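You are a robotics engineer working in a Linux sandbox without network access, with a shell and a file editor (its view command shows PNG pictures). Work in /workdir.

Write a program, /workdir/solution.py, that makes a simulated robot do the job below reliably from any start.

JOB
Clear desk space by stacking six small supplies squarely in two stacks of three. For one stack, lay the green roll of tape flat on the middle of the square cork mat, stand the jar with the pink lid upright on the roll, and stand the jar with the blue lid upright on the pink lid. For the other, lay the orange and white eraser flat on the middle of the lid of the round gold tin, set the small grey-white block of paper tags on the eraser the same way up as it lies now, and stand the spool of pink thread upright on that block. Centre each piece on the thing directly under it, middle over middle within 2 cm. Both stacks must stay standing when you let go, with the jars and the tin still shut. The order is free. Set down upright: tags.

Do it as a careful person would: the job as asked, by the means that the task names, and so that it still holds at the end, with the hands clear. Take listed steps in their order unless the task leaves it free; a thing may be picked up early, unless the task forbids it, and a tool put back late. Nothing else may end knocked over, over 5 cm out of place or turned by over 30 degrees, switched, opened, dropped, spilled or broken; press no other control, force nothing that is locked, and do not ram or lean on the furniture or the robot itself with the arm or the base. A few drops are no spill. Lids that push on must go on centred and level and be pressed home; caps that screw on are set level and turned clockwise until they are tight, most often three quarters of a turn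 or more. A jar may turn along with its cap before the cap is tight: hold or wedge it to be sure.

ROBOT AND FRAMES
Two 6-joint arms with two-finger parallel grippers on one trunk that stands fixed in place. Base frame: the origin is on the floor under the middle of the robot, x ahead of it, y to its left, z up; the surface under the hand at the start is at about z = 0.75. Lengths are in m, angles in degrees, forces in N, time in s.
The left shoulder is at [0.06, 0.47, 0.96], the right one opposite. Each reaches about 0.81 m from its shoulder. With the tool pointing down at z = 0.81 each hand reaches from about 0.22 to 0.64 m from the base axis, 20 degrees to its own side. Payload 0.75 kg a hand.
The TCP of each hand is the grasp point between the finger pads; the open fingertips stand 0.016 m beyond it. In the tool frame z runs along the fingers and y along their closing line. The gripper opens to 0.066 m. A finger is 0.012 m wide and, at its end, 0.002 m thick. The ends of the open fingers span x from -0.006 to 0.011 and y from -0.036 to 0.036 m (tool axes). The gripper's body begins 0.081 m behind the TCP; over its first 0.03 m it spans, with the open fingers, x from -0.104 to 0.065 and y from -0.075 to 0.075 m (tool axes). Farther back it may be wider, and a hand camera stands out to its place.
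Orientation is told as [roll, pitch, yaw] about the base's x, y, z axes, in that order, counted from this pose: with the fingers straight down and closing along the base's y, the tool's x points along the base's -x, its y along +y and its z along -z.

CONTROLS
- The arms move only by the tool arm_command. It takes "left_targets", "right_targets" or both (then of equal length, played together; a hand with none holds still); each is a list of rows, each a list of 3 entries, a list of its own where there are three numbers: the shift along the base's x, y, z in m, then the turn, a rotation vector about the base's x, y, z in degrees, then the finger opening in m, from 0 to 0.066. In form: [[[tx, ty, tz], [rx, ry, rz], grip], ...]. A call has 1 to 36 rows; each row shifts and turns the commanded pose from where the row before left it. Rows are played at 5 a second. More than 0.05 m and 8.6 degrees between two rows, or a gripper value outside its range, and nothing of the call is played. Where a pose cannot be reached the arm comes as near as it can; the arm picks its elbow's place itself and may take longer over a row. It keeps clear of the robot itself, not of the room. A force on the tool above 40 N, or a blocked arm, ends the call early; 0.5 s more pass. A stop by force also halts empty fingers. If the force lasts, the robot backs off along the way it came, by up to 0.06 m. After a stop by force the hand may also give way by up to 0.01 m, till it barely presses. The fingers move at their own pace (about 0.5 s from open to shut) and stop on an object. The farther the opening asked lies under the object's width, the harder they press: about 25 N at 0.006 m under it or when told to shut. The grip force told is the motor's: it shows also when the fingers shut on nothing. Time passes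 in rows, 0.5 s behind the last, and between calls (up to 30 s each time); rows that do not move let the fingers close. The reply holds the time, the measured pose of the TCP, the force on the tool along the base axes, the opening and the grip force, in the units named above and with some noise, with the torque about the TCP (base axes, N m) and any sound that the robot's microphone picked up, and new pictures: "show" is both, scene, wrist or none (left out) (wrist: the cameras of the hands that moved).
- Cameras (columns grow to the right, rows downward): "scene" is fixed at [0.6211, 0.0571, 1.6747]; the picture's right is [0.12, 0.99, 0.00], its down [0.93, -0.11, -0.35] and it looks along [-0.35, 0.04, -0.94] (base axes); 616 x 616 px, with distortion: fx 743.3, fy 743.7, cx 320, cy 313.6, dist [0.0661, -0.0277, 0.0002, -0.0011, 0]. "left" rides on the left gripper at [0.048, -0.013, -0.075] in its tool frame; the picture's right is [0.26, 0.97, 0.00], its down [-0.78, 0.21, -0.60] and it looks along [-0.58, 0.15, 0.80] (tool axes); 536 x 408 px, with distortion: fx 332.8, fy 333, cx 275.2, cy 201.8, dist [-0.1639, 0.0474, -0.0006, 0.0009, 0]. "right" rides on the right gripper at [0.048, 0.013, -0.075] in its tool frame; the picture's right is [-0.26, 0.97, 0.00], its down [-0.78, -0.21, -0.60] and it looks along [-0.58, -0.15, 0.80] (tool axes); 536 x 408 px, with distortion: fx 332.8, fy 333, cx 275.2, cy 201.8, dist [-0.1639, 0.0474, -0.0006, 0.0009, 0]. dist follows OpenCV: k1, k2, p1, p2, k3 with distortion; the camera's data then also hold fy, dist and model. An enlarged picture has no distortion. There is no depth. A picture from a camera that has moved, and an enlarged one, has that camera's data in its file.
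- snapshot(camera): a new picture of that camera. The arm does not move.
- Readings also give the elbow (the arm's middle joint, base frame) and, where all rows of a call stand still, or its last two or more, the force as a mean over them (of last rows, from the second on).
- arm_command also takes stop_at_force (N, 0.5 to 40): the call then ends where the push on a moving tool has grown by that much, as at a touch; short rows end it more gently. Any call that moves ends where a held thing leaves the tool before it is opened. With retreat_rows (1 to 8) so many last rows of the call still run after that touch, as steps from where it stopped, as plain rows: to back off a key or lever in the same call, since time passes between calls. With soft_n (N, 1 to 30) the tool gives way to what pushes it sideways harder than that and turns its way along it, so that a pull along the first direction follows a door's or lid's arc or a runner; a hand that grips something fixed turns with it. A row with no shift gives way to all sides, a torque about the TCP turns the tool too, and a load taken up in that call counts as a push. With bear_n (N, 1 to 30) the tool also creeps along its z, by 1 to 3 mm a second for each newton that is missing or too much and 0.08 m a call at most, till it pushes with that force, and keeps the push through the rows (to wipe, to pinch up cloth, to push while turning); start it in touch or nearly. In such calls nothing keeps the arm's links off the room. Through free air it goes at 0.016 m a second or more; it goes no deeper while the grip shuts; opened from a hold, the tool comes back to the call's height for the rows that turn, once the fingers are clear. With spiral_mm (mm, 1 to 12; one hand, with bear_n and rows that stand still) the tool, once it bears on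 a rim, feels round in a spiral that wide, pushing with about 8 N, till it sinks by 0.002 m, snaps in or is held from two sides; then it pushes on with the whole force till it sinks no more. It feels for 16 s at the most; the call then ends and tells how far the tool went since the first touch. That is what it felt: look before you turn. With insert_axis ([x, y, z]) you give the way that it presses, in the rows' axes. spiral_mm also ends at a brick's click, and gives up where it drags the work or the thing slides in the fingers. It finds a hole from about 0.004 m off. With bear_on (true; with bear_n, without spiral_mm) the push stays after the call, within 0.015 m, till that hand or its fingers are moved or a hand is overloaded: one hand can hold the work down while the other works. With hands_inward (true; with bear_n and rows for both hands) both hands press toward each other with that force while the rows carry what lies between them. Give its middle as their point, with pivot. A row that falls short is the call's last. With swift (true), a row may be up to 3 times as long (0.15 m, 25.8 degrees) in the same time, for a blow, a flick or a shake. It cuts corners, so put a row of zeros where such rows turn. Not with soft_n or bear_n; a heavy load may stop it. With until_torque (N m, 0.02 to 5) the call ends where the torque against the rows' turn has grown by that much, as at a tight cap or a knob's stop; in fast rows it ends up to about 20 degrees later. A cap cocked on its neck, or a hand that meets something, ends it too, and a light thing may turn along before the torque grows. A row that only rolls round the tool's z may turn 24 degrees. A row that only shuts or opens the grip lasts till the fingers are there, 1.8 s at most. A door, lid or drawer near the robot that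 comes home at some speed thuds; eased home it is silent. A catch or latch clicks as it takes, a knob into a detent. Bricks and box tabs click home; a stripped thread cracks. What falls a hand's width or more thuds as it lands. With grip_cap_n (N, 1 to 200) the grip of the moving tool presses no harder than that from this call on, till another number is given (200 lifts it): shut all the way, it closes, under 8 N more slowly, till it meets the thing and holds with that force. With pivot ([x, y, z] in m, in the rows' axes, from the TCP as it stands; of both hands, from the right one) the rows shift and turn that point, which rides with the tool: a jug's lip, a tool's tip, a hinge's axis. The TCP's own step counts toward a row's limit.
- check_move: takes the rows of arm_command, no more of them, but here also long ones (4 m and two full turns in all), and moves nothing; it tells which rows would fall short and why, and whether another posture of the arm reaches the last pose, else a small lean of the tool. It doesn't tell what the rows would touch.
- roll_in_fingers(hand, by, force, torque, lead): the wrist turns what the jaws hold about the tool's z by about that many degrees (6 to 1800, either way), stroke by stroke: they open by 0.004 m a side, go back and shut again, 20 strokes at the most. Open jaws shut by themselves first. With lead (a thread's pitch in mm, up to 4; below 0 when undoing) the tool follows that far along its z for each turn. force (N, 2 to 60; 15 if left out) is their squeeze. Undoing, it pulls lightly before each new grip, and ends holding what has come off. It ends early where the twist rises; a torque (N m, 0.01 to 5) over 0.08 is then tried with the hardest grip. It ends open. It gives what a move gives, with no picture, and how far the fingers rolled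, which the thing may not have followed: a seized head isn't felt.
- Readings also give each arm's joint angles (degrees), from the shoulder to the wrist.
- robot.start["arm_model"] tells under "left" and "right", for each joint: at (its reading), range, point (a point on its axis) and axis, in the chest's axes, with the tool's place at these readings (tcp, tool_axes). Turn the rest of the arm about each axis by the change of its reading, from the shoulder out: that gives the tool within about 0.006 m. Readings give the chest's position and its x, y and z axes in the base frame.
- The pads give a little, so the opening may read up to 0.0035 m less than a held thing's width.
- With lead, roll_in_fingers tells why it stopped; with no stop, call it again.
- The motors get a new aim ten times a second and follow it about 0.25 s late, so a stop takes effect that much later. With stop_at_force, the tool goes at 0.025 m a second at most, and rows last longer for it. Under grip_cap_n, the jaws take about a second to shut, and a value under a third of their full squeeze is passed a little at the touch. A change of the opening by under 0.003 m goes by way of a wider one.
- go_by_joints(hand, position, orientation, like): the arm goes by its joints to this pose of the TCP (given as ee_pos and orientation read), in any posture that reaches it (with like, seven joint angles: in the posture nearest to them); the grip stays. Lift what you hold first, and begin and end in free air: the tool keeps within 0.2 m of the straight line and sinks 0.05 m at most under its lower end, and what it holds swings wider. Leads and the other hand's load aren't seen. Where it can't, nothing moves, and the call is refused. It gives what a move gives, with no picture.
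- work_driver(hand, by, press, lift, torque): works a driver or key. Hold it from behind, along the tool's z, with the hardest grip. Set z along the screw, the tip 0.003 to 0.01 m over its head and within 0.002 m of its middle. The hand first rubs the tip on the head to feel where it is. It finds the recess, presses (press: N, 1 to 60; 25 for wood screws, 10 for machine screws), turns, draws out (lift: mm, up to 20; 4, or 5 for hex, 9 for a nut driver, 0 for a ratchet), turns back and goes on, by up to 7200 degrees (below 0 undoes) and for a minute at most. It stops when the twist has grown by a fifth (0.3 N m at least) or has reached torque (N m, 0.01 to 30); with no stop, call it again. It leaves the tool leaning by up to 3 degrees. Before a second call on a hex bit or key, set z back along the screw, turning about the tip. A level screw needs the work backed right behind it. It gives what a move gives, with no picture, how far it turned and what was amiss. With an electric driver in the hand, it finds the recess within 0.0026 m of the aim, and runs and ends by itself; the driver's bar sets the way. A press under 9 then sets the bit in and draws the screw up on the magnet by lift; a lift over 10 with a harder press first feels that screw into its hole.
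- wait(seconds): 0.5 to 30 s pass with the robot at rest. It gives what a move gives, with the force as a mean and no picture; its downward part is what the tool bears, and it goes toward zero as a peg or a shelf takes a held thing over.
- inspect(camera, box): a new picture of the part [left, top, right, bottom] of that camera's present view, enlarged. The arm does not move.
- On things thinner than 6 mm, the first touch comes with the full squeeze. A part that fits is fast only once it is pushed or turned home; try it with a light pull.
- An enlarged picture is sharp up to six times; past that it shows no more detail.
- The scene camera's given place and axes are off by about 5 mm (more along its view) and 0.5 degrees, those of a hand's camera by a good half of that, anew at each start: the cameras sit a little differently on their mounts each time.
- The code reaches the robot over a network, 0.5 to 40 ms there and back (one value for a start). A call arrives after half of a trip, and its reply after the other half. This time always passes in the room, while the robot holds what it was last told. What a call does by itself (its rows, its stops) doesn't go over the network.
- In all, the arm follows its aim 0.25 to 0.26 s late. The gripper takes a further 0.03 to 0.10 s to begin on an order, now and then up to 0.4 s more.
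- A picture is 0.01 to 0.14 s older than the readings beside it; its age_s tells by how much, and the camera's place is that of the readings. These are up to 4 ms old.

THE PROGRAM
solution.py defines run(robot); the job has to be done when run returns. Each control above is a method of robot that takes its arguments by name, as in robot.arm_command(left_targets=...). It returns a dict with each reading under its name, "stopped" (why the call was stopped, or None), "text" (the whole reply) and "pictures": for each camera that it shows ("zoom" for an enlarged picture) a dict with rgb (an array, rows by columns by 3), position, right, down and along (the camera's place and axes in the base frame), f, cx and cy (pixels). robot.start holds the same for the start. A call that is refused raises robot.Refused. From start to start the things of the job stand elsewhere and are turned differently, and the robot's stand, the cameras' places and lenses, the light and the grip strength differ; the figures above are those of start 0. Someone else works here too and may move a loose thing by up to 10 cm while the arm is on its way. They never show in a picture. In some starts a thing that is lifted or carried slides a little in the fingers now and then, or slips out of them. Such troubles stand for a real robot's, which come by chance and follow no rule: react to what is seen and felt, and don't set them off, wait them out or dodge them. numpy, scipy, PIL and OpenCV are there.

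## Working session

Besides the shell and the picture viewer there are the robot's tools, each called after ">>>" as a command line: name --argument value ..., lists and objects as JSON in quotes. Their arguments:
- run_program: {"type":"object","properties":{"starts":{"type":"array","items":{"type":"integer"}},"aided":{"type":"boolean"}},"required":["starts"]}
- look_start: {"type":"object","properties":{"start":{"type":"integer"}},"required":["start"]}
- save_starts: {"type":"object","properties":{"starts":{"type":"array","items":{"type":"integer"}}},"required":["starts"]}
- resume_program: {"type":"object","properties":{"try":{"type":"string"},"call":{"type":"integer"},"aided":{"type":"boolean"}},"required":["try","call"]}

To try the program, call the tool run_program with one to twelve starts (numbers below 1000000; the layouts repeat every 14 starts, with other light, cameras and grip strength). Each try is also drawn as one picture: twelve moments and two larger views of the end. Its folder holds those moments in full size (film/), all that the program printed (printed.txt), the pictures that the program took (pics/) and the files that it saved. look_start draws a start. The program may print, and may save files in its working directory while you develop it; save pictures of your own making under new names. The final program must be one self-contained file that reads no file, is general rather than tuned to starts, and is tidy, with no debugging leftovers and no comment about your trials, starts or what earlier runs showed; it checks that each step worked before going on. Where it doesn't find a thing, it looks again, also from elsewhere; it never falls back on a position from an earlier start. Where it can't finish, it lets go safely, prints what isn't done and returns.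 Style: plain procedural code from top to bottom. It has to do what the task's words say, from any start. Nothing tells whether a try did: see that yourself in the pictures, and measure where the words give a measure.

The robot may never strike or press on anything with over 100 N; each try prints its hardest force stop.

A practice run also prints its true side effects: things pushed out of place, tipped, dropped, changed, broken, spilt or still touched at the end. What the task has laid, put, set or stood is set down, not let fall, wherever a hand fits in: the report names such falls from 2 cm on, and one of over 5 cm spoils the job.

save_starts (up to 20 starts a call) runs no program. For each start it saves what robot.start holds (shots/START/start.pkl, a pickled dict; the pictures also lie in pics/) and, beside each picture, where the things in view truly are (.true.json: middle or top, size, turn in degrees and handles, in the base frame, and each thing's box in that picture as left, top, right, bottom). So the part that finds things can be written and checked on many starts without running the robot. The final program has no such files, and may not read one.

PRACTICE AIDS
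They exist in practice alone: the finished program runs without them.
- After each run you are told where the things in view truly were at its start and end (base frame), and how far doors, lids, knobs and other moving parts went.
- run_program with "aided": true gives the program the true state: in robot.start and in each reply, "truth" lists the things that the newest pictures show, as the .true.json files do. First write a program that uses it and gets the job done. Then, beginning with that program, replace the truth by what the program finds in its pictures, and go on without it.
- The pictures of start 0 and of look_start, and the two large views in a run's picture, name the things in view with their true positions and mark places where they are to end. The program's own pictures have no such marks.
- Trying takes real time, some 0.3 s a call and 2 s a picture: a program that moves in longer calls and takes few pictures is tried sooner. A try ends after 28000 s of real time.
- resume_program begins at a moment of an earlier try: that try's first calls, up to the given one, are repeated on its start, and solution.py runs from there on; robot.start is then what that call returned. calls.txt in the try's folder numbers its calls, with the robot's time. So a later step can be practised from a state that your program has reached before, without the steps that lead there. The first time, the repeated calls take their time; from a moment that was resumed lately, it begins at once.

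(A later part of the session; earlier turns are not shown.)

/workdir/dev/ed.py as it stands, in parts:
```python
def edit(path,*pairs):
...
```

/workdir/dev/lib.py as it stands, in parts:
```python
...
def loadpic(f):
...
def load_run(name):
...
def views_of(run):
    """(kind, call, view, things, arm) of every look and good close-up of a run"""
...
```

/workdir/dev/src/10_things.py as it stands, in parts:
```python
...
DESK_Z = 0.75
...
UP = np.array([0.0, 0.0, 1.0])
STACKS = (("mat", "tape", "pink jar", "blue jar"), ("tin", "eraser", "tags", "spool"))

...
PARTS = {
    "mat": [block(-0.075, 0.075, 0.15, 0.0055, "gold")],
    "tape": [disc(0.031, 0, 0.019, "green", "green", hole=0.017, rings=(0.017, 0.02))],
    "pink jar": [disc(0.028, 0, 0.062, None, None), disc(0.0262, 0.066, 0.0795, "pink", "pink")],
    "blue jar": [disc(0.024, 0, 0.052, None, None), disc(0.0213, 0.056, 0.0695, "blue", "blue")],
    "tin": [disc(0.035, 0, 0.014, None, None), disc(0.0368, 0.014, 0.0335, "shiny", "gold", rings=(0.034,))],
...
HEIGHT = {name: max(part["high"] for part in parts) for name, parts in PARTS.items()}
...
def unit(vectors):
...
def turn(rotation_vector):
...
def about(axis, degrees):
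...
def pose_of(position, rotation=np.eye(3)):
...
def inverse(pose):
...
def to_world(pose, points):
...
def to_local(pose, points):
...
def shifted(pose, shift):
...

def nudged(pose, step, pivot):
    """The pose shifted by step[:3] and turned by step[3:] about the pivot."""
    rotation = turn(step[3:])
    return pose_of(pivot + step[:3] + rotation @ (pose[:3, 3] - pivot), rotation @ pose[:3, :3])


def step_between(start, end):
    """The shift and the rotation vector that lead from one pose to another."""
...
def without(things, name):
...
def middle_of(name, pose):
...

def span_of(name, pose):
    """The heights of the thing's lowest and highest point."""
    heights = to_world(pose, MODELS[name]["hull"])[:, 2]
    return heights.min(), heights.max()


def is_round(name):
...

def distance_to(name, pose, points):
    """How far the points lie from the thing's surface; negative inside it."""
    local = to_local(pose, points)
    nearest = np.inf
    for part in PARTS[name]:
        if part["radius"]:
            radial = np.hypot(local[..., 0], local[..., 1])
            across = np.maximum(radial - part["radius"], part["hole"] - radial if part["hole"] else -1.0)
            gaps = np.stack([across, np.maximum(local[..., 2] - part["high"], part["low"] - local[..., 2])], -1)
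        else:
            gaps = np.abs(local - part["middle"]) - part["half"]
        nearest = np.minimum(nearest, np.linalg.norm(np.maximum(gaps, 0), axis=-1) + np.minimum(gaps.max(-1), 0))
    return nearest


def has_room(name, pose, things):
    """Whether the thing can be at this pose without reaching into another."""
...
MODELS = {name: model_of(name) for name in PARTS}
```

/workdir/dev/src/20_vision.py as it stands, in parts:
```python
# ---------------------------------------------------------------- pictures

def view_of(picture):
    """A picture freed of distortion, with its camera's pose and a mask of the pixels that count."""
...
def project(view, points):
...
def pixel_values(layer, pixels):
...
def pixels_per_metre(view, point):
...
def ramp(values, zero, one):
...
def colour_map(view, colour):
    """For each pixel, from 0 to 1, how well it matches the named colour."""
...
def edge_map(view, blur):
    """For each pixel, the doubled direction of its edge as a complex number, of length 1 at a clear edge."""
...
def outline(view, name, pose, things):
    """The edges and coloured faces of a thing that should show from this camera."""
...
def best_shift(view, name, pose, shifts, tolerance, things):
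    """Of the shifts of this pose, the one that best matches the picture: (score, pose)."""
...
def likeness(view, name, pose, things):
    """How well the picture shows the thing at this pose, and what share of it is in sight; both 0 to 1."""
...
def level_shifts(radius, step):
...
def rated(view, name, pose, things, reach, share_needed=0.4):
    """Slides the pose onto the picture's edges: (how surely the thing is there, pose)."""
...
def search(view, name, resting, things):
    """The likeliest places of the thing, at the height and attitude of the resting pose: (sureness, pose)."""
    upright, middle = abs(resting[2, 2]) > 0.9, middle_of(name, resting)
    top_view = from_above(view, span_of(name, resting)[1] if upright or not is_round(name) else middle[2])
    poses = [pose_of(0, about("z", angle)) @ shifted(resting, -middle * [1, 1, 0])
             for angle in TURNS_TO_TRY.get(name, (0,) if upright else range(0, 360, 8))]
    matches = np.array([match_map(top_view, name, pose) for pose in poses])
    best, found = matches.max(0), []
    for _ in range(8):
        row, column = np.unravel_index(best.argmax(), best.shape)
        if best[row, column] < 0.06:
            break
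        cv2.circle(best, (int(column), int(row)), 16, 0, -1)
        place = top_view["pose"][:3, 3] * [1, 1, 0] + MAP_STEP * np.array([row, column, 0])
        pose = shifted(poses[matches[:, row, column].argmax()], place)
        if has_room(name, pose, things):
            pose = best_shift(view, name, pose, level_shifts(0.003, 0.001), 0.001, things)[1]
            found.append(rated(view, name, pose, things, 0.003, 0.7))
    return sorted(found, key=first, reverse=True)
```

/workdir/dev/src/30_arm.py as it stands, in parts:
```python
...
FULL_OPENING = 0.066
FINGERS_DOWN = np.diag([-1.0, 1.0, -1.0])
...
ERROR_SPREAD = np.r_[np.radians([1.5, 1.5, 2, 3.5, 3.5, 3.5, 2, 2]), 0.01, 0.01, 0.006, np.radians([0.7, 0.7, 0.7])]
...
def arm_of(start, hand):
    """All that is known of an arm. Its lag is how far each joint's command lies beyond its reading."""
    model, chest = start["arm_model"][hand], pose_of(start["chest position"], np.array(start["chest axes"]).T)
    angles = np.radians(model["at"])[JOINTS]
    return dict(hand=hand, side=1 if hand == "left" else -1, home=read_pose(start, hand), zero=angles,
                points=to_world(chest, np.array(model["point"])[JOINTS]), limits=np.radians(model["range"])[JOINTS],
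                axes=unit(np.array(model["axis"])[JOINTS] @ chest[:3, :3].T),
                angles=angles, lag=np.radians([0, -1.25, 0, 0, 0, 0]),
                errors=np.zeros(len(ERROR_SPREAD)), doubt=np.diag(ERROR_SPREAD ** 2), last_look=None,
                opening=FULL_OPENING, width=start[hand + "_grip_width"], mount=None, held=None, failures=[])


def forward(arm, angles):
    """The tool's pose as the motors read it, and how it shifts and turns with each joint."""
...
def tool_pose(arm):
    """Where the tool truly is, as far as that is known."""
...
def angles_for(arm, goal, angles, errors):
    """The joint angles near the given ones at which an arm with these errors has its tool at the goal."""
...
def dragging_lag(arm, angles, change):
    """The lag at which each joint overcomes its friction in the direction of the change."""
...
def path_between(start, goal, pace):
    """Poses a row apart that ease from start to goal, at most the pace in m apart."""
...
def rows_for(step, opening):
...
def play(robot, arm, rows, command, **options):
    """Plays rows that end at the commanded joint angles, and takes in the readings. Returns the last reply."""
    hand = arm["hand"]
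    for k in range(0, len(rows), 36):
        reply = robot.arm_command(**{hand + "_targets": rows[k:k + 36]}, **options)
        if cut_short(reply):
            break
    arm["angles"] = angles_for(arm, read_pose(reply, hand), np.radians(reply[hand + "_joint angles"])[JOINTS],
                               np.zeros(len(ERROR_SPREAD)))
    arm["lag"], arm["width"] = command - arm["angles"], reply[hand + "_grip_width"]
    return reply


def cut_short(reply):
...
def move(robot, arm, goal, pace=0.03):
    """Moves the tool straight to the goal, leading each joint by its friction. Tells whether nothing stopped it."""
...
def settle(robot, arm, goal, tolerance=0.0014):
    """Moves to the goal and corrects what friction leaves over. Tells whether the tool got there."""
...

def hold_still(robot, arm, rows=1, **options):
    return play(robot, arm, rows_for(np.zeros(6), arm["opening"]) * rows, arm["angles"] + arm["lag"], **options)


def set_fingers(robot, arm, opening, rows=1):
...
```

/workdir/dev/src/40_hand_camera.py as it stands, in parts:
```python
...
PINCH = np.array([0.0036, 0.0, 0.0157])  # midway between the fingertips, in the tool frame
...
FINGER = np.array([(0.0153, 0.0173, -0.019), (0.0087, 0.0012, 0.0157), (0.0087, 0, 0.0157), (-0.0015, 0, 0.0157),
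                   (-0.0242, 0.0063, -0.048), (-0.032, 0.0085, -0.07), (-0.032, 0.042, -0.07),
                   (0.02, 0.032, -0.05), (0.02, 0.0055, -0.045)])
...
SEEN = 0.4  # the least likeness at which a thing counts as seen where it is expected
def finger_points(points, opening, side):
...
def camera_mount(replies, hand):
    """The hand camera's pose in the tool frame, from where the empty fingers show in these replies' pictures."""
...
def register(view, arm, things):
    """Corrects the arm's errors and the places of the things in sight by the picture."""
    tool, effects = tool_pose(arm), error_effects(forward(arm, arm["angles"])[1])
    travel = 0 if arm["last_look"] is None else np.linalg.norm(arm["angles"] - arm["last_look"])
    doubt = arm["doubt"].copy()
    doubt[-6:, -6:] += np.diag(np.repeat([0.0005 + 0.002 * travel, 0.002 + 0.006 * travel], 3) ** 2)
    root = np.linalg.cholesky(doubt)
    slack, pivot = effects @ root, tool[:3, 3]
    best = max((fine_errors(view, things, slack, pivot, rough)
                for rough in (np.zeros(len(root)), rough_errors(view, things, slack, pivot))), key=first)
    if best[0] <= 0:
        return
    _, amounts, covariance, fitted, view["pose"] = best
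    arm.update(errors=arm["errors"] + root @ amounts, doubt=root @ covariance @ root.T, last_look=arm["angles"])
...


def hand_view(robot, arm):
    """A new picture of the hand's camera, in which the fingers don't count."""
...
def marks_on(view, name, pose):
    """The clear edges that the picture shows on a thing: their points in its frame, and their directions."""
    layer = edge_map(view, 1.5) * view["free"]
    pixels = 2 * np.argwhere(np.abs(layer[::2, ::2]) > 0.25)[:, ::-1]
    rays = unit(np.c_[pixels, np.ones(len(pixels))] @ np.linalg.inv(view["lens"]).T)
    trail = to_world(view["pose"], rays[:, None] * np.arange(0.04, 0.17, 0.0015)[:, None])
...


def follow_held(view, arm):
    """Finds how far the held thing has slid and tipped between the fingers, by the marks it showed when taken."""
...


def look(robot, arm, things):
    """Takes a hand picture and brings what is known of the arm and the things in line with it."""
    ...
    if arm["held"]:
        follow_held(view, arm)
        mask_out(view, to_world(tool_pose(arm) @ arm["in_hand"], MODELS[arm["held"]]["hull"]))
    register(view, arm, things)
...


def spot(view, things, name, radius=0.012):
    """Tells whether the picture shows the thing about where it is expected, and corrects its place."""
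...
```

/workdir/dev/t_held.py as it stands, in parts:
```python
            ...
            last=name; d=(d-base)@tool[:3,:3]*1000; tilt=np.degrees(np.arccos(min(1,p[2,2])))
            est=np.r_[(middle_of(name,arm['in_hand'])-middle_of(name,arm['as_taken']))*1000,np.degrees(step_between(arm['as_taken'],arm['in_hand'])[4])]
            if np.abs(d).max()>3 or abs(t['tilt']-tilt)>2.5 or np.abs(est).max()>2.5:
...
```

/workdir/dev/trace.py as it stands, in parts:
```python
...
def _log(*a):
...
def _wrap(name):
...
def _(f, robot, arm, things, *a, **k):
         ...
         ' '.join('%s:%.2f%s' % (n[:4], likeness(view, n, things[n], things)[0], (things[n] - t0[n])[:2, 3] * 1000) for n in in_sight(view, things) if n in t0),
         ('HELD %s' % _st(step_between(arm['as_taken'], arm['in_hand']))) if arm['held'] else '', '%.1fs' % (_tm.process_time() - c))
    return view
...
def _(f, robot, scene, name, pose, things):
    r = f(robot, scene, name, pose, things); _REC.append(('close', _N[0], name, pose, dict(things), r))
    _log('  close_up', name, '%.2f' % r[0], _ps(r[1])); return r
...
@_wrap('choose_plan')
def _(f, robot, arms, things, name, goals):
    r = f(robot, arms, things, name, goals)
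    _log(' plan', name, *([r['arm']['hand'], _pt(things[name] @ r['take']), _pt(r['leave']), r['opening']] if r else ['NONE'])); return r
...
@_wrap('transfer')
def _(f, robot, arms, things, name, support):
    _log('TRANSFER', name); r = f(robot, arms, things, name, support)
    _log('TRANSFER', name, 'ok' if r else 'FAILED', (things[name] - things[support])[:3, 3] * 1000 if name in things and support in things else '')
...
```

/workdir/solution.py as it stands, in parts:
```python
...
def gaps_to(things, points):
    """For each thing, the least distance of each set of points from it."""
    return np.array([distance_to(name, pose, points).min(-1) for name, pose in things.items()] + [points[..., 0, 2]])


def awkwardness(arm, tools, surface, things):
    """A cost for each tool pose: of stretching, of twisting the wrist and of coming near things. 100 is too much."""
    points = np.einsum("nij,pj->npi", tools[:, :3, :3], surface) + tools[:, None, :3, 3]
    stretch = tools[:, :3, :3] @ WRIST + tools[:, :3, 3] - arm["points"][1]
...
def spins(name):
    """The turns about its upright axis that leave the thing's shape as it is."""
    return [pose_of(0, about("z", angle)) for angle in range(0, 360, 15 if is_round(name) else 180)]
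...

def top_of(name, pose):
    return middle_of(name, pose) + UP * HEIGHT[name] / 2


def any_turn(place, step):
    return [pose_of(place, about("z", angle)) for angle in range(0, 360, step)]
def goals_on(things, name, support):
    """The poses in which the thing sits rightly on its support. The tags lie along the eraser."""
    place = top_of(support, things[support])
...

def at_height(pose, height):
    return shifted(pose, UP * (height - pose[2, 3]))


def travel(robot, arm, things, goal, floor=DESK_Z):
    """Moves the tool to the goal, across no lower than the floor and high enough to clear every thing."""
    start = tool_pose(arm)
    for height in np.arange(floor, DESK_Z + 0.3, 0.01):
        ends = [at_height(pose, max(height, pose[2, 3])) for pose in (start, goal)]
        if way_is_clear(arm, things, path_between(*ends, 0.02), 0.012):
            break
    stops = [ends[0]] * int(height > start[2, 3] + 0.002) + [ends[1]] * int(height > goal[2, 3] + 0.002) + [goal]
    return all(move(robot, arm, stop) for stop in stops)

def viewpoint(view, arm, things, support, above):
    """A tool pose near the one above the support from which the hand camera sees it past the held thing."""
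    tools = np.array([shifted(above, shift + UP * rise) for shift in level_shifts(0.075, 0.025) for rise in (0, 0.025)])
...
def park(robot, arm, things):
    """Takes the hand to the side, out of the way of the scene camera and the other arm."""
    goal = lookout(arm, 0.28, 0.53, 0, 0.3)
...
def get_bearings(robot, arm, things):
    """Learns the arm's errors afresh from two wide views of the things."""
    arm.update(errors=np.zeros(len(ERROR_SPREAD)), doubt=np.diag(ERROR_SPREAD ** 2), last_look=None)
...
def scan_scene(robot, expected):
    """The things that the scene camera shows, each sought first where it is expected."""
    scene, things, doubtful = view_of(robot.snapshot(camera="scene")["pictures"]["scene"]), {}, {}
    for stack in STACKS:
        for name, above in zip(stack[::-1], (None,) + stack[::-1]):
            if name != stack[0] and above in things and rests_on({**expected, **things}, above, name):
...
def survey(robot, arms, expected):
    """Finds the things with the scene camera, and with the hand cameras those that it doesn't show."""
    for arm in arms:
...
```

View /workdir/dev/a.png

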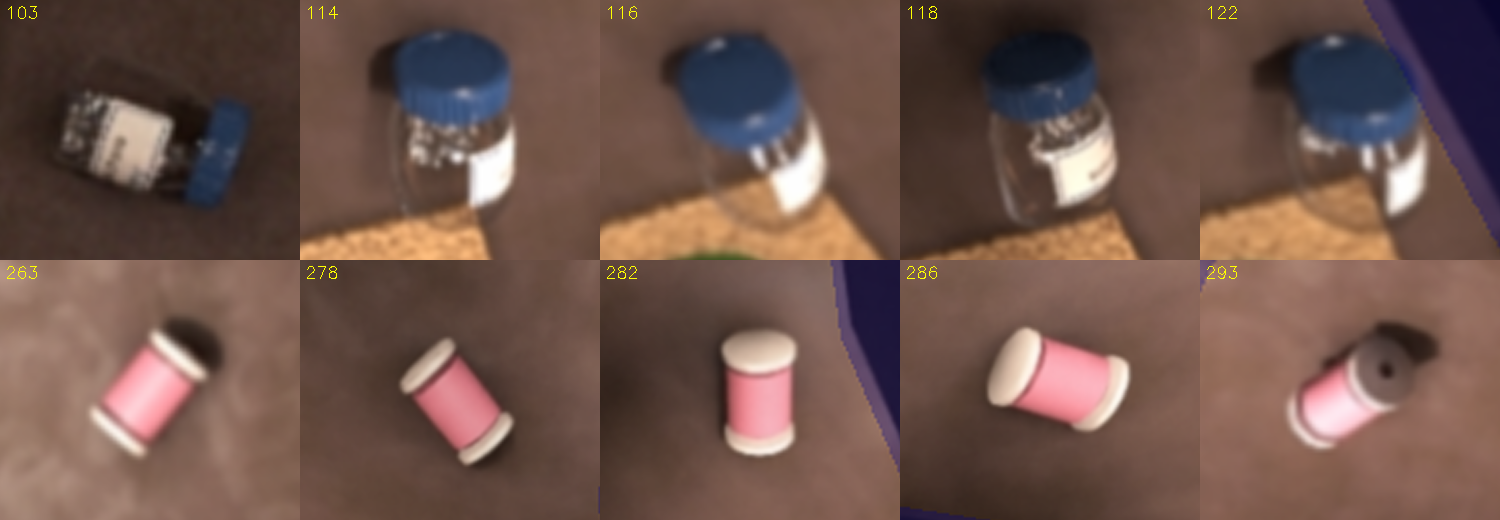

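```bash
cd /workdir/dev; cat > src/50_plan.py <<'E'

# ---------------------------------------------------------------- planning

REACH = 0.585  # the farthest that the wrist is sent from the shoulder
WRIST = np.array([0, 0, -0.2])
TOO_MUCH = 100  # the cost of what can't be done

# Where the fingertips meet in the thing's frame, and how wide the thing is there. The roll is taken by its wall.
GRIPS = {"tape": ((0, 0.024, 0.006), 0.014), "pink jar": ((0, 0, 0.043), 0.056), "blue jar": ((0, 0, 0.035), 0.048),
         "eraser": ((0, 0, 0.0045), 0.022), "tags": ((0, 0, 0.009), 0.022), "spool": ((0, 0, 0.022), 0.024)}
LEANS = (0, 10, 20, 30, 40)  # of the tool from the thing's upright axis
RIGHTING_LEANS = (47, 55, 62, 90, -47, -55, -62, -90)

FINGER_SURFACE = np.concatenate([np.linspace(FINGER[a], FINGER[b], count)
                                 for a, b, count in ((1, 0, 8), (0, 7, 6), (2, 8, 8), (3, 5, 10), (3, 6, 16))])
BODY_SURFACE = np.array(
    [(x, y, -0.075) for x in np.linspace(-0.035, 0.035, 4) for y in np.linspace(-0.078, 0.078, 9)]
    + [(x, y, z) for x in np.linspace(-0.112, 0.068, 10) for y in (-0.03, 0, 0.03) for z in (-0.075, -0.135)]
    + [(x, y, z) for x in (-0.04, 0.04) for y in (-0.04, 0.04) for z in (-0.17, -0.21)])
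REAR_CORNERS = np.array([(0.022, 0.053, -0.09), (0.022, -0.053, -0.09), (0.022, 0, -0.14)])


def hand_surface(opening):
    return np.concatenate([finger_points(FINGER_SURFACE, opening, side) for side in (-1, 1)] + [BODY_SURFACE])


def at_each(poses, points):
    return np.einsum("nij,pj->npi", poses[:, :3, :3], points) + poses[:, None, :3, 3]


def gaps_to(things, points):
    """For each thing, the least distance of each set of points from it."""
    return np.array([distance_to(name, pose, points).min(-1) for name, pose in things.items()]
                    + [np.ones(points.shape[:-2])])


def posture_costs(arm, tools):
    """A cost for each tool pose: of stretching, leaning, twisting, nearing the trunk and repeating a failure."""
    stretch = tools[:, :3, :3] @ WRIST + tools[:, :3, 3] - arm["points"][1]
    length, outward = np.linalg.norm(stretch, axis=1), unit(stretch * [1, 1, 0])
    twist = np.arccos(np.clip((tools[:, :3, 1] * np.cross(UP, outward)).sum(1), -1, 1))
    lean = np.degrees(np.arccos(np.clip(-tools[:, 2, 2], -1, 1)))
    slope = np.arcsin(stretch[:, 2] / length) - np.arccos(np.minimum(length / (REACH + 0.02), 1))
    forearm = outward * np.cos(slope)[:, None] + UP * np.sin(slope)[:, None]
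    bend = (np.cross(forearm, tools[:, :3, 2]) * np.cross(UP, outward)).sum(1)
    failed = sum(ramp(np.linalg.norm((tools - tool) * [1, 1, 1, 10], axis=(1, 2)), 0.8, 0.2)
                 for tool in arm["failures"])
    barred = ((length > REACH) | (length < 0.18) | (twist > 2.2) | (bend < 0.17) | (lean > 63)
              | (np.abs(tools[:, 2, 1]) > 0.05) | (tools[:, 1, 1] < -0.95))
    return (TOO_MUCH * barred + 3 * ramp(length, REACH - 0.07, REACH) ** 2 + 1.5 * twist ** 2 + (lean / 35) ** 2
            + 3 * ramp(bend, 0.4, 0.17) + 8 * ramp(at_each(tools, REAR_CORNERS)[..., 0].min(1), 0.2, 0.17) + 3 * failed)


def awkwardness(arm, tools, opening, things):
    """The posture costs, with those of coming near the things, the desk and whatever stands behind the things."""
    costs = posture_costs(arm, tools)
    possible = costs < TOO_MUCH
    points = at_each(tools[possible], hand_surface(opening))
    gaps = gaps_to(things, points)
    beyond = points[..., 0].max(1) - max(pose[0, 3] for pose in things.values())
    costs[possible] += ((2 * ramp(gaps, 0.02, 0) + 20 * ramp(gaps, 0.005, -0.003) + 50 * (gaps < -0.004)).sum(0)
                        + 6 * ramp(beyond, 0.06, 0.12) + 40 * ramp(beyond, 0.12, 0.2)
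                        + TOO_MUCH * ramp(points[:, -len(BODY_SURFACE):, 2].min(1), DESK_Z + 0.008, DESK_Z))
    return costs


def spins(name):
    """The turns about its upright axis that leave the thing's shape as it is."""
    return np.array([pose_of(0, about("z", angle)) for angle in range(0, 360, 15 if is_round(name) else 180)])


def grips(name, upright):
    """The ways to hold the thing: (cost, the tool's pose in the thing's frame, the poses to take it at, opening)."""
    point, width = GRIPS[name]
    sides = (-1, 1) if point[1] else (1,)
    slides = (0,) if is_round(name) else (0, -0.01, 0.01)
    rooms = [(0.02, 0), (0.01, 0)] + ([] if is_round(name) else [(0.044, 0.015), (0.044, -0.015)])
    for lean, side, slide, (spare, aside) in itertools.product(LEANS if upright else RIGHTING_LEANS, sides, slides, rooms):
        deeper = np.sin(np.radians(lean)) * np.array([0.003, 0, 0.003] if upright else [0.005, 0, 0])
        place = np.multiply(point, [1, side, 1]) + [slide, 0, 0] + deeper
        grip = pose_of(place, about("y", -lean) @ FINGERS_DOWN) @ pose_of(-PINCH)
        cost = (lean / 14) ** 2 * bool(point[1]) + 150 * abs(slide) + 3 * (spare < 0.02) + 400 * abs(aside)
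        yield cost, grip, spins(name) @ shifted(grip, [0, aside, 0]), min(width + spare, FULL_OPENING)


def plans_for(arm, things, name, goals, later):
    """The ways for this arm to bring the thing to one of the goals, each with its later cost: (cost, plan).

    In a plan, take is the tool's pose in the thing's present frame, and leave the tool's pose at the goal.
    """
    others = without(things, name)
    for cost, grip, takes, opening in grips(name, is_upright(things[name])):
        taking = awkwardness(arm, things[name] @ takes, opening, others)
        leaving = awkwardness(arm, goals @ grip, opening, others) + later
        for i, j in itertools.product(np.argsort(taking)[:5], np.argsort(leaving)[:4]):
            plan = dict(arm=arm, opening=opening, take=takes[i], leave=goals[j] @ grip, goal=goals[j])
            yield cost + taking[i] + leaving[j], plan


def onward_costs(arms, others, name, poses, goals, later):
    """For each pose of the thing, the least cost of bringing it from there to one of the goals."""
    costs = []
    for arm, (cost, grip, takes, opening) in itertools.product(arms, grips(name, is_upright(poses[0]))):
        taking = awkwardness(arm, (poses[:, None] @ takes).reshape(-1, 4, 4), opening, others)
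        leaving = awkwardness(arm, goals @ grip, opening, others) + later
        costs.append(cost + taking.reshape(len(poses), -1).min(1) + leaving.min())
    return np.min(costs, axis=0)


def goals_on(things, name, support):
    """The poses in which the thing sits rightly on its support. The tags lie along the eraser."""
    angles = heading(things[support]) + np.array([0, 180]) if name == "tags" else range(0, 360, 15)
    return np.array([pose_of(top_of(support, things[support]), about("z", angle)) for angle in angles])


def poses_on_desk(desk, others, name, upright):
    """Poses of the thing at free spots between the desk's two corners, and a cost for the lack of room at each."""
    places = itertools.product(*[np.arange(low + 0.02, high, 0.04) for low, high in zip(*desk)])
    angles = (0,) if upright and is_round(name) else range(0, 360, 30)
    poses = np.array([pose_of((x, y, 0), about("z", angle)) @ resting_pose(name, DESK_Z, upright)
                      for (x, y), angle in itertools.product(places, angles)])
    room = gaps_to(others, at_each(poses, MODELS[name]["hull"])).min(0)
    return poses, 8 * ramp(room, 0.05, 0.01) + TOO_MUCH * (room < 0.008)


def reaches(robot, arm, tool):
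    """Asks the robot whether the arm can come down to this pose, with a little room toward its trunk."""
    angles = arm["angles"]
    command, rows = forward(arm, angles + arm["lag"])[0], []
    stops = [tool_pose(arm), shifted(tool, UP * 0.1), shifted(tool, UP * 0.03), tool, shifted(tool, [-0.005, 0, 0])]
    for start, goal in zip(stops, stops[1:]):
        for pose in path_between(start, goal, 0.1):
            angles = angles_for(arm, pose, angles, arm["errors"])
        previous, command = command, forward(arm, angles)[0]
        step = step_between(previous, command)
        rows.append([step[:3].tolist(), np.degrees(step[3:]).tolist(), arm["opening"]])
    return not cut_short(robot.check_move(**{arm["hand"] + "_targets": rows}))


def choose_plan(robot, arms, things, name, goals, later, limit):
    """The easiest plan under the limit that an arm can carry out, with the other arm parked; else None."""
    answers = {}
    for cost, plan in sorted((each for arm in arms for each in plans_for(arm, things, name, goals, later)), key=first):
        if cost >= limit or len(answers) > 60:
            break
        park(robot, next(arm for arm in arms if arm is not plan["arm"]), things)
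        for tool in (things[name] @ plan["take"], plan["leave"]):
            key = (plan["arm"]["hand"], *tool.round(3).flat)
            if key not in answers:
                answers[key] = reaches(robot, plan["arm"], tool)
            if not answers[key]:
                break
        else:
            return plan
    return None


def plan_transfer(robot, arms, desk, things, name, support):
    """A plan that brings the thing onto the support, or to a stop on the desk from which that is easier.

    Without a support, the plan only clears the thing away.
    """
    others = without(things, name)
    poses, costs = poses_on_desk(desk, others, name, True)
    turns = spins(name) if is_round(name) else np.eye(4)[None]
    stops = (poses[:, None] @ turns).reshape(-1, 4, 4)
    if not support:
        return choose_plan(robot, arms, things, name, stops, costs.repeat(len(turns)), TOO_MUCH)
    goals = goals_on(things, name, support)
    plan = choose_plan(robot, arms, things, name, goals, 0, 25) if is_upright(things[name]) else None
    if plan:
        return plan
    later = (costs + onward_costs(arms, others, name, poses, goals, 0)).repeat(len(turns))
    if is_upright(things[name]):
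        goals, later = np.r_[goals, stops], np.r_[np.zeros(len(goals)), later + 10]
    else:
        poses, costs = poses_on_desk(desk, others, name, False)
        costs += onward_costs(arms, others, name, poses, stops, later) + 10
        goals, later = np.r_[stops, poses], np.r_[later, costs]
    return choose_plan(robot, arms, things, name, goals, later, TOO_MUCH)


def way_is_clear(arm, things, poses, margin):
    surface = hand_surface(max(arm["width"], arm["opening"]))
    if arm["held"]:
        surface = np.r_[surface, to_world(in_hand(arm), MODELS[arm["held"]]["hull"])]
    points = at_each(np.array(poses), surface)
    return min(gaps_to(things, points).min(), points[..., 2].min() - DESK_Z) > margin


def travel(robot, arm, things, goal, floor=DESK_Z):
    """Moves the tool to the goal, across no lower than the floor and high enough to clear every thing."""
    start = tool_pose(arm)
    for height in np.arange(floor, DESK_Z + 0.3, 0.01):
        ends = [at_height(pose, max(height, pose[2, 3])) for pose in (start, goal)]
        if way_is_clear(arm, things, path_between(*ends, 0.02), 0.012):
            break
    stops = [ends[0]] * int(height > start[2, 3] + 0.002) + [ends[1]] * int(height > goal[2, 3] + 0.002) + [goal]
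    return all(move(robot, arm, stop) for stop in stops)


def lookout(arm, x, y, angle, height=0.23):
    """A pose with the fingers down: at x, at y toward the arm's own side, and turned toward the other side."""
    return pose_of((x, arm["side"] * y, DESK_Z + height), about("z", -arm["side"] * angle) @ FINGERS_DOWN)


def park(robot, arm, things):
    """Takes the hand to the side, out of the way of the scene camera and the other arm."""
    goal = lookout(arm, 0.28, 0.53, 0, 0.3)
    for _ in range(3):
        if np.linalg.norm((tool_pose(arm) - goal)[:3, 3]) > 0.05:
            travel(robot, arm, things, goal, DESK_Z + 0.2)
    arm["opening"] = FULL_OPENING


def viewpoint(view, arm, things, support, above):
    """A tool pose near the one above the support from which the hand camera sees it past the held thing."""
    tools = np.array([shifted(above, shift + UP * rise) for shift in level_shifts(0.075, 0.025) for rise in (0, 0.025)])
    choices = [(-np.inf, above)]
    for tool, cost in zip(tools, awkwardness(arm, tools, arm["width"], things)):
        if cost < TOO_MUCH and way_is_clear(arm, things, [tool], 0.014):
            camera = dict(view, pose=tool @ arm["mount"])
            shape = outline(camera, support, things[support], things)
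            share = pixel_values(view["free"], project(camera, shape["edges"])).sum() / shape["whole"]
            away = np.linalg.norm((tool - above)[:3, 3] * [1, 1, 2])
            choices.append((min(share, 0.8) - 3 * away - 0.05 * cost, tool))
    return max(choices, key=first)[1]

E
cat > src/60_survey.py <<'E'

# ---------------------------------------------------------------- finding the things

SAFE_HEIGHT = DESK_Z + 0.13  # of an empty tool, over anything that stands on the desk by itself
SURE = 0.62  # the least likeness at which a thing counts as found in a new place
CERTAIN = 0.8  # the likeness from which on no other place is tried
MOST_OFF_CENTRE = 0.014
LOOKOUTS = ((0.3, 0.24, 35), (0.38, 0.17, 85), (0.28, 0.36, 70), (0.27, 0.1, 85), (0.27, 0.36, 0), (0.42, 0.38, 75))


def get_bearings(robot, arm, things):
    """Learns the arm's errors afresh from two wide views of the things."""
    arm.update(errors=np.zeros(len(ERROR_SPREAD)), doubt=np.diag(ERROR_SPREAD ** 2), last_look=None)
    views = 0
    for place in LOOKOUTS:
        if views < 2 and travel(robot, arm, things, lookout(arm, *place), SAFE_HEIGHT):
            look(robot, arm, things)
            views += arm["last_look"] is arm["angles"]
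    park(robot, arm, things)


def off_centre(name, pose, support, base):
    """How far the thing's middle lies from that of the support on whose top it lies; infinite if it isn't so high."""
    if abs(span_of(name, pose)[0] - span_of(support, base)[1]) > 0.002 or not is_upright(base):
        return np.inf
    return np.hypot(*(middle_of(name, pose) - middle_of(support, base))[:2])


def rests_on(things, name, support):
    """Whether the thing stands upright and centred on the support."""
    return (name in things and support in things and is_upright(things[name])
            and off_centre(name, things[name], support, things[support]) < MOST_OFF_CENTRE)


def bearers_of(name, pose, things):
    """The things on whose top the thing lies, centred or not."""
    return [other for other, base in without(things, name).items() if off_centre(name, pose, other, base) < 0.02
            or off_centre(name, pose, other, base) < 0.12
            and distance_to(other, base, np.r_[middle_of(name, pose)[:2], top_of(other, base)[2]]) < 0.004]


def is_borne(name, pose, things):
    return span_of(name, pose)[0] < DESK_Z + 0.002 or bool(bearers_of(name, pose, things))


def resting_poses(name, things):
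    """The ways in which the thing may rest: upright on the desk or its stack, or fallen over if it is tall."""
    stack = next(stack for stack in STACKS if name in stack)
    below = stack[:stack.index(name)]
    levels = [DESK_Z] + [DESK_Z + HEIGHT["mat"]] * bool(below)
    tops = [top_of(other, things[other])[2] for other in below if other in things and other != "mat"]
    return ([resting_pose(name, level, True) for level in levels + tops]
            + [resting_pose(name, level, False) for level in levels if HEIGHT[name] > 0.04])


def right_way_round(view, name, pose):
    """A fallen thing's pose or its reverse, whichever the picture bears out; None if it doesn't tell.

    A jar's beads and label show on one side of its lid, and the spool has a hole in its top end.
    """
    if is_upright(pose):
        return pose
    span = HEIGHT[name] + (0 if name == "spool" else PARTS[name][-1]["low"])
    poses = [pose, pose @ pose_of(UP * span, about("y", 180))]
    if name != "spool":
        busy = np.abs(edge_map(view, 1.0)) * (1 - cv2.blur(colour_map(view, "gold"), (5, 5)))
        body = np.concatenate([level_shifts(0.014, 0.002) + UP * z for z in np.arange(0.006, 0.04, 0.002)])
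        return max(poses, key=lambda each: pixel_values(busy, project(view, to_world(each, body))).mean())
    facing = pose[:3, 2] @ unit(view["pose"][:3, 3] - middle_of(name, pose))
    near, far = poses if facing > 0 else poses[::-1]
    middle, around = (project(view, to_world(near, level_shifts(size, 0.001) + UP * span)) for size in (0.002, 0.008))
    if abs(facing) < 0.45 or not pixel_values(view["free"], around).all():
        return None
    grey = view["image"].mean(2)
    return near if pixel_values(grey, middle).min() < 0.8 * np.median(pixel_values(grey, around)) else far


def close_up(robot, scene, name, pose, things):
    """Checks a place in an enlarged scene picture: (how surely the thing is there, its pose, that picture)."""
    middle = middle_of(name, pose)
    half = (0.14 if name == "mat" else 0.095) * pixels_per_metre(scene, middle)
    centre = np.clip(project(scene, middle), half, np.array(scene["free"].shape[::-1]) - 10 - half)
    box = [int(edge) for edge in np.r_[centre - half, centre + half]]
    view = view_of(robot.inspect(camera="scene", box=box)["pictures"]["zoom"])
    pose = best_shift(view, name, pose, level_shifts(0.012, 0.001), 0.001, things)[1]
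    return (*rated(view, name, pose, things, 0.003), view)


def plausible(pose, expected):
    """From 0.6 to 1: things lie within the hands' reach, or near where they last were."""
    near = 0 if expected is None else ramp(np.hypot(*(pose - expected)[:2, 3]), 0.2, 0.12)
    return 0.6 + 0.4 * max(ramp(np.hypot(*pose[:2, 3]), 0.68, 0.6), near)


def find(robot, view, name, expected, things, enlarge):
    """The best place at which the picture, or with enlarge a close-up of it, shows the thing: (sureness, pose)."""
    best = (0.0, None)
    for resting in resting_poses(name, things):
        found = [(sureness * plausible(pose, expected), pose) for sureness, pose in search(view, name, resting, things)
                 if sureness > 0.3 and is_borne(name, pose, things)]
        for sureness, pose in sorted(found, key=first, reverse=True)[:5]:
            shown = view
            if enlarge:
                sureness, pose, shown = close_up(robot, view, name, pose, things)
                sureness *= plausible(pose, expected)
            pose = right_way_round(shown, name, pose)
            if pose is not None:
                best = max(best, (sureness, pose), key=first)
            if best[0] > CERTAIN:
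                return best
    return best


def scan_scene(robot, expected):
    """The things that the scene camera shows, each sought first where it is expected.

    A piece that is hidden in a stack is taken to be there as long as the piece on it is.
    """
    scene, things, doubtful = view_of(robot.snapshot(camera="scene")["pictures"]["scene"]), {}, {}
    for stack in STACKS:
        for name, above in zip(stack[::-1], (None,) + stack[::-1]):
            if name != stack[0] and above in things and rests_on(expected, above, name):
                things[name] = shifted(expected[name], (things[above] - expected[above])[:3, 3])
            elif name in expected:
                doubtful[name] = close_up(robot, scene, name, expected[name], things)[:2]
                if doubtful[name][0] > SURE:
                    things[name] = doubtful[name][1]
    for name in PARTS:
        if name not in things:
            sureness, pose = doubtful.get(name, (0.0, None))
            sureness, pose = max((sureness + SURE - SEEN, pose),
                                 find(robot, scene, name, expected.get(name), things, True), key=first)
            if sureness > SURE:
                things[name] = pose
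    return things


def survey(robot, arms, expected):
    """Finds the things with the scene camera, and with the hand cameras those that it doesn't show."""
    for arm in arms:
        park(robot, arm, expected)
    things = scan_scene(robot, {name: pose for name, pose in expected.items() if is_borne(name, pose, expected)})
    for arm in arms[::-1]:
        for place in LOOKOUTS:
            missing = [name for name in PARTS if name not in things]
            if missing and travel(robot, arm, {**expected, **things}, lookout(arm, *place), SAFE_HEIGHT):
                view = look(robot, arm, things)
                for name in missing:
                    sureness, pose = find(robot, view, name, expected.get(name), things, False)
                    if sureness > SURE:
                        things[name] = pose
        park(robot, arm, things)
    return things

E
cat > src/70_steps.py <<'E'

# ---------------------------------------------------------------- the job

HOVER = 0.02  # how high a held thing hangs over what it leaves or comes to
MOST_TURNS = 8  # at one piece


def is_holding(arm):
    return abs(arm["width"] + 0.0015 - GRIPS[arm["held"]][1]) < 0.006


def rise_to_clear(name, pose, tool):
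    """How far the tool has to rise for its fingertips to be level with the thing's top."""
    return span_of(name, pose)[1] - to_world(tool, PINCH)[2]


def let_go(robot, arm):
    """Opens the fingers gently and lifts them clear of what they held."""
    name, tool = arm["held"], tool_pose(arm)
    rise = rise_to_clear(name, tool @ in_hand(arm), tool)
    unload(robot, arm)
    set_fingers(robot, arm, arm["width"] + 0.005)
    set_fingers(robot, arm, arm["width"] + 0.012)
    arm["held"] = None
    move(robot, arm, shifted(tool, UP * (rise + 0.02)), 0.012)


def pick(robot, arm, things, name, plan):
    """Takes the thing, looking at it on the way down. Tells whether it is in the hand."""
    take, arm["opening"] = plan["take"], FULL_OPENING
    just_over = rise_to_clear(name, things[name], things[name] @ take) + 0.012
    backed_off = shifted(things[name] @ take @ pose_of(-0.06 * UP), UP * just_over)
    if not travel(robot, arm, things, backed_off, SAFE_HEIGHT):
        return False
    for rise, tolerance in ((just_over, 0.002), (0, 0.0014), (0, 0.002)):
        if not spot(look(robot, arm, things), things, name):
            return False
        goal, arm["opening"] = shifted(things[name] @ take, UP * rise), plan["opening"]
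        if not rise and not settle(robot, arm, at_height(goal, tool_pose(arm)[2, 3]), 0.002):
            return False
        if not settle(robot, arm, goal, tolerance):
            return False
    set_fingers(robot, arm, 0, rows=3)
    view, tool = hand_view(robot, arm), tool_pose(arm)
    aside = to_local(tool, middle_of(name, things[name]))[1]
    things[name] = shifted(things[name], (GRIPS[name][0][1] * np.sign(aside) - aside) * tool[:3, 1] * [1, 1, 0])
    spot(view, things, name, 0.004)
    arm.update(held=name, as_taken=inverse(tool) @ things[name], slide=np.zeros(6),
               marks=marks_on(view, name, things[name]))
    if not is_holding(arm):
        let_go(robot, arm)
        return False
    del things[name]
    return True


def tool_for(arm, leave, goal):
    """The tool pose near leave that puts the held thing, as it sits in the fingers, level at the goal's place."""
    held = leave @ in_hand(arm)
    rotation = Rotation.align_vectors([goal[:3, 2]], [held[:3, 2]])[0].as_matrix() @ held[:3, :3]
    if not is_round(arm["held"]):
        rotation = about("z", (heading(goal) - heading(rotation) + 90) % 180 - 90) @ rotation
    return pose_of(goal[:3, 3], rotation) @ inverse(in_hand(arm))


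def lower_to_touch(robot, arm, goal, leeway=0.006):
    """Lowers the tool in small steps till it sinks no more. Tells whether that was near the goal's height."""
    stalls = 0
    for _ in range(60):
        height = tool_pose(arm)[2, 3]
        if height < goal[2, 3] - leeway or not move(robot, arm, at_height(goal, height - 0.002)):
            return False
        stalls = stalls + 1 if height - tool_pose(arm)[2, 3] < 0.0007 else 0
        if stalls >= (2 if height < goal[2, 3] + 0.003 else 4):
            return height < goal[2, 3] + leeway
    return False


def place(robot, arm, things, support, plan):
    """Carries the held thing to its goal, on the support or on the desk, and sets it down there."""
    name, goal = arm["held"], plan["goal"]
    if not move(robot, arm, shifted(tool_pose(arm), UP * HOVER), 0.012) or not is_holding(arm):
        return False
    view = look(robot, arm, things)
    if support:
        on_support = inverse(things[support]) @ goal
        above = shifted(tool_for(arm, plan["leave"], goal), UP * HOVER)
        if not travel(robot, arm, things, viewpoint(view, arm, things, support, above)):
            return False
        if not spot(look(robot, arm, things), things, support):
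            return False
        goal = things[support] @ on_support
    if not travel(robot, arm, things, shifted(tool_for(arm, plan["leave"], goal), UP * HOVER)):
        return False
    for _ in range(2):
        view = look(robot, arm, things)
        if not is_holding(arm) or support and is_gone(view, things, support):
            return False
        goal = things[support] @ on_support if support else goal
        tool = tool_for(arm, plan["leave"], goal)
        if not settle(robot, arm, shifted(tool, UP * 0.007)):
            return False
    if not lower_to_touch(robot, arm, tool):
        return False
    let_go(robot, arm)
    things[name] = goal
    travel(robot, arm, things, tool_pose(arm) @ pose_of(-0.02 * UP))
    view = look(robot, arm, things)
    return spot(view, things, name) and not (support and is_gone(view, things, support))


def put_back(robot, arm, things, origin):
    """Sets what the hand still holds down where it came from."""
    name, tool = arm["held"], origin @ inverse(in_hand(arm))
    if arm["width"] > 0.004:
        if not travel(robot, arm, things, shifted(tool, UP * HOVER)):
            tool = at_height(tool_pose(arm), tool[2, 3])
    if arm["width"] > 0.004:
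        lower_to_touch(robot, arm, tool)
        let_go(robot, arm)
        things[name] = origin
    arm["held"] = None


def transfer(robot, arms, desk, things, name, support):
    """Brings the thing onto the support, or one step nearer to that. Tells whether the step worked."""
    plan = plan_transfer(robot, arms, desk, things, name, support)
    if plan is None:
        return False
    arm, origin = plan["arm"], things[name]
    if not pick(robot, arm, things, name, plan):
        arm["failures"].append(origin @ plan["take"])
        return False
    if not place(robot, arm, things, support if bearers_of(name, plan["goal"], things) else None, plan):
        arm["failures"].append(plan["leave"])
        if arm["held"]:
            put_back(robot, arm, things, origin)
        return False
    return True


def next_piece(things, stack):
    """The lowest piece of the stack that isn't in place, with its support; None if the stack is done."""
    return next(((name, support) for support, name in zip(stack, stack[1:]) if not rests_on(things, name, support)), None)


def topmost_on(things, name):
    """The thing that has to be lifted first to get at this one."""
    loads = [other for other in things if name in bearers_of(other, things[other], things)]
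    return topmost_on(things, loads[0]) if loads else name


def build_stacks(robot, arms, things):
    """Stacks piece after piece, and surveys the desk anew whenever a step fails and when all seems done."""
    places = np.array([pose[:2, 3] for pose in things.values()])
    desk, turns, failures = (places.min(0), places.max(0)), dict.fromkeys(PARTS, 0), 0
    for arm in arms:
        get_bearings(robot, arm, things)
    while True:
        steps = [step for step in (next_piece(things, stack) for stack in STACKS) if step and turns[step[0]] < MOST_TURNS]
        if not steps:
            return
        name, support = steps[0]
        found = name in things and support in things
        turns[name] += 1 if found else 4
        if found and topmost_on(things, name) != name:
            name, support = topmost_on(things, name), None
        worked = found and transfer(robot, arms, desk, things, name, support)
        failures = 0 if worked else failures + 1
        if not worked or not any(next_piece(things, stack) for stack in STACKS):
            surveyed = survey(robot, arms, things)
            things.clear()
            things.update(surveyed)
        if failures == 2:
            for arm in arms:
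                get_bearings(robot, arm, things)


def run(robot):
    arms, things = [arm_of(robot.start, hand) for hand in ("left", "right")], {}
    try:
        for arm in arms:
            park(robot, arm, things)
            arm["mount"] = camera_mount([robot.start, hold_still(robot, arm, show="wrist")], arm["hand"])
        things = survey(robot, arms, things)
        if things:
            build_stacks(robot, arms, things)
    except robot.Refused as refusal:
        print(f"Stopped, because the robot refused a call: {refusal}")
    for arm in arms:
        if arm["held"]:
            lower_to_touch(robot, arm, at_height(tool_pose(arm), DESK_Z + 0.025))
            let_go(robot, arm)
        park(robot, arm, things)
    for stack in STACKS:
        undone = [f"the {name} is not on the {support}" for support, name in zip(stack, stack[1:])
                  if not rests_on(things, name, support)]
        print(f"Not done: {', '.join(undone)}." if undone else f"The stack on the {stack[0]} stands.")
E
cat > e1.py <<'E'
from ed import edit
edit('src/10_things.py',
'def nudged(','''def at_height(pose, height):
    return shifted(pose, UP * (height - pose[2, 3]))


def heading(pose):
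    return np.degrees(np.arctan2(pose[1, 0], pose[0, 0]))


def is_upright(pose):
    return pose[2, 2] > 0.9


def nudged(''',
'def span_of(','''def top_of(name, pose):
    return to_world(pose, UP * HEIGHT[name])


def span_of(''',
'def distance_to(','''def resting_pose(name, level, upright):
    """The thing standing or lying on its side at this level, with its middle over the base frame's origin."""
    if upright:
        return pose_of(UP * level)
    return pose_of((-HEIGHT[name] / 2, 0, level + PARTS[name][0]["radius"]), about("y", 90))


def distance_to(''')
edit('src/20_vision.py',
'upright, middle = abs(resting[2, 2]) > 0.9,','upright, middle = is_upright(resting),',
'if upright or not is_round(name) else','if upright else',
'        if has_room(name, pose, things):','        if not upright or has_room(name, pose, things):')
edit('src/30_arm.py',
'def hold_still','''def unload(robot, arm):
    """Takes the push out of the joints, so that the tool stays put when it lets go."""
    command = arm["angles"] + np.mean([dragging_lag(arm, arm["angles"], np.full(6, way)) for way in (-1, 1)], axis=0)
    step = step_between(forward(arm, arm["angles"] + arm["lag"])[0], forward(arm, command)[0])
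    play(robot, arm, rows_for(step, arm["opening"]), command)


def hold_still''')
edit('src/40_hand_camera.py',
'''    pixels = 2 * np.argwhere(np.abs(layer[::2, ::2]) > 0.25)[:, ::-1]
''','''    pixels = 3 * np.argwhere(np.abs(layer[::3, ::3]) > 0.25)[:, ::-1]
''',
('def follow_held','def look'),
'''def in_hand(arm):
    """The held thing's pose in the tool frame."""
    return nudged(arm["as_taken"], arm["slide"], PINCH)


def best_slide(view, arm, around, count, step, blur):
    """Of the slides and tips near the given one, that at which the held thing's marks best show: (score, slide)."""
    (points, directions), camera = arm["marks"], dict(view, pose=arm["mount"])
    layer, choices = edge_map(view, blur) * view["free"], []
    shifts = around[:3] + level_shifts(count * step, step)[:, [0, 2, 1]]
    for tip in around[4] + 30 * step * np.arange(-count, count + 1):
        tipped = to_world(nudged(arm["as_taken"], np.array([0, 0, 0, 0, tip, 0]), PINCH), points)
        scores = (pixel_values(layer, project(camera, tipped + shifts[:, None])) @ directions.conj()).real
        scores = (scores + 10) / (1 + 15 * np.linalg.norm(shifts, axis=1) + abs(tip))
        choices.append((scores.max(), np.r_[shifts[scores.argmax()], 0, tip, 0]))
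    return max(choices, key=first)


def follow_held(view, arm):
    """Finds how far the held thing has slid and tipped between the fingers. A long slide has to show clearly."""
    short = best_slide(view, arm, arm["slide"], 5, 0.0007, 1.5)
    long = best_slide(view, arm, best_slide(view, arm, np.zeros(6), 8, 0.002, 3.4)[1], 4, 0.0007, 1.5)
    arm["slide"] = long[1] if long[0] > 1.15 * short[0] else short[1]


''',
'''tool_pose(arm) @ arm["in_hand"]''','tool_pose(arm) @ in_hand(arm)',
'def spot(','''def is_gone(view, things, name):
    """Whether the picture shows much of the thing's place and nothing like it there."""
    match, share = likeness(view, name, things[name], things)
    return share > 0.35 and match < 0.2


def spot(''')
edit('trace.py',
"step_between(arm['as_taken'], arm['in_hand'])","arm['slide']",
"name, pose, dict(things), r))","name, pose, dict(things), r[:2]))",
'''def _(f, robot, arms, things, name, goals):
    r = f(robot, arms, things, name, goals)''','''def _(f, robot, arms, things, name, *a):
    r = f(robot, arms, things, name, *a)''',
'''def _(f, robot, arms, things, name, support):
    _log('TRANSFER', name); r = f(robot, arms, things, name, support)''','''def _(f, robot, arms, desk, things, name, support):
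    _log('TRANSFER', name); r = f(robot, arms, desk, things, name, support)''')
E
python3 e1.py; grep -n '"in_hand"' src/*; cat >> lib.py <<'E'
_ih=in_hand
def in_hand(arm): return arm['in_hand'] if 'in_hand' in arm else _ih(arm)
E
sed -i "s/arm\[\"in_hand\"\], MODELS/in_hand(arm), MODELS/" lib.py; sed -i "s/arm\['in_hand'\]/in_hand(arm)/g" seem.py see.py t_held.py
cat > drop.py <<'E'
# ======== dev: drops one thing on purpose, to practise the recovery ========
_RNG = np.random.default_rng(int(1e3 * _tm.time()) % 100000 + _os.getpid()); _DROP = [str(_RNG.choice(_NAMES))]
@_wrap('place')
def _(f, robot, arm, things, support, plan):
    if arm['held'] not in _DROP: return f(robot, arm, things, support, plan)
    name = _DROP.pop(); t = tool_pose(arm); h = _RNG.uniform(0.035, 0.05); lean = np.degrees(np.arccos(-t[2, 2].clip(-1, 1)))
    move(robot, arm, shifted(t, UP * h), 0.012)
    tip = _TIP * (-1 if lean > 12 else 1); yaw = _RNG.uniform(-40, 40)
    g = pose_of(t[:3, 3] + UP * h + [0.03 * (t[0, 3] < 0.33), 0, 0], about('z', yaw) @ turn(-t[:3, 1] * np.radians(tip)) @ t[:3, :3])
    move(robot, arm, g); move(robot, arm, shifted(g, -UP * (h - 0.018))); set_fingers(robot, arm, 0.066); move(robot, arm, shifted(g, UP * 0.06)); set_fingers(robot, arm, 0)
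    print('DROPPED', name, 'at call', _N[0]); _log('DROPPED', name); return False
E
cat > build.sh <<'E'
#!/bin/bash
cd /workdir/dev
if [ "$1" = final ]; then cat src/*.py > ../solution.py
elif [ "$1" = drop ]; then (cat src/*.py trace.py; echo "_NAMES = $2; _TIP = $3"; cat drop.py) > ../solution.py
else cat src/*.py trace.py > ../solution.py; fi
wc -l ../solution.py
E
cat > t1.py <<'E'
from lib import *
pt=lambda p:'%s%s'%((p[:3,3]*1000).round(),Rotation.from_matrix(p[:3,:3]@FINGERS_DOWN).as_euler('xyz',degrees=True).round())
import lib
lib.reaches=lambda *a: True; lib.park=lambda *a: None
for run,name,n0 in (('009_start15','blue jar',102),('009_start7','spool',261)):
    R,PF=load_run(run); V=[]; S=[r for r in R if r[0]=='survey']; T=without([r[2] for r in S if r[1]>n0][0],name)
    n=[r[1] for r in R if r[0]=='call' and r[2]=='snapshot' and r[1]>n0][0]; V.append((n,view_of(loadpic(PF[n]))))
    arms={}
    for kind,k,v,TT,arm in views_of(run):
        if kind=='hand': arms[arm['hand']]=arm
        if kind=='hand' and n<k<n+35: V.append((k,v))
    for k,v in V:
        t=time.time(); s,p=find(None,v,name,None,T,False)
        print(k,'%.2f'%s,None if p is None else (middle_of(name,p)*1000,p[:3,2]),'%.1fs'%(time.time()-t))
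        if s>0.62: P=p
    pl=np.array([p[:2,3] for p in S[0][2].values()]); desk=(pl.min(0),pl.max(0)); m=middle_of(name,P)
    for a in range(0,360,60):
        T[name]=nudged(P,np.r_[0,0,0,0,0,np.radians(a)],m); t=time.time()
        p=plan_transfer(None,list(arms.values()),desk,T,name,'pink jar' if 'jar' in name else 'tags')
        print(T[name][:3,2],p and (p['arm']['hand'],pt(T[name]@p['take']),pt(p['leave']),p['goal'][:3,2]),'%.1fs'%(time.time()-t))
E
python3 t1.py
```

```text
103 0.61 (array([367.46,  84.57, 774.  ]), array([-0.23, -0.97, -0.  ])) 9.5s
112 0.00 None 9.3s
114 0.59 (array([369.16,  82.  , 774.  ]), array([-0.28, -0.96,  0.  ])) 9.3s
116 0.43 (array([348.11, -10.23, 784.75]), array([0., 0., 1.])) 9.2s
118 0.41 (array([357. ,  80.5, 774. ]), array([ 0.14, -0.99,  0.  ])) 8.2s
120 0.00 None 7.4s
122 0.00 None 9.3s
125 0.00 None 8.8s
127 0.00 None 9.5s
129 0.00 None 9.5s
131 0.51 (array([366.92,  84.37, 774.  ]), array([-0.23, -0.97, -0.  ])) 9.4s
133 0.00 None 9.3s
135 0.00 None 9.8sTraceback (most recent call last):
  File "/workdir/dev/t1.py", line 16, in <module>
    pl=np.array([p[:2,3] for p in S[0][2].values()]); desk=(pl.min(0),pl.max(0)); m=middle_of(name,P)
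                                                                                                   ^
NameError: name 'P' is not defined. Did you mean: 'p'?
```

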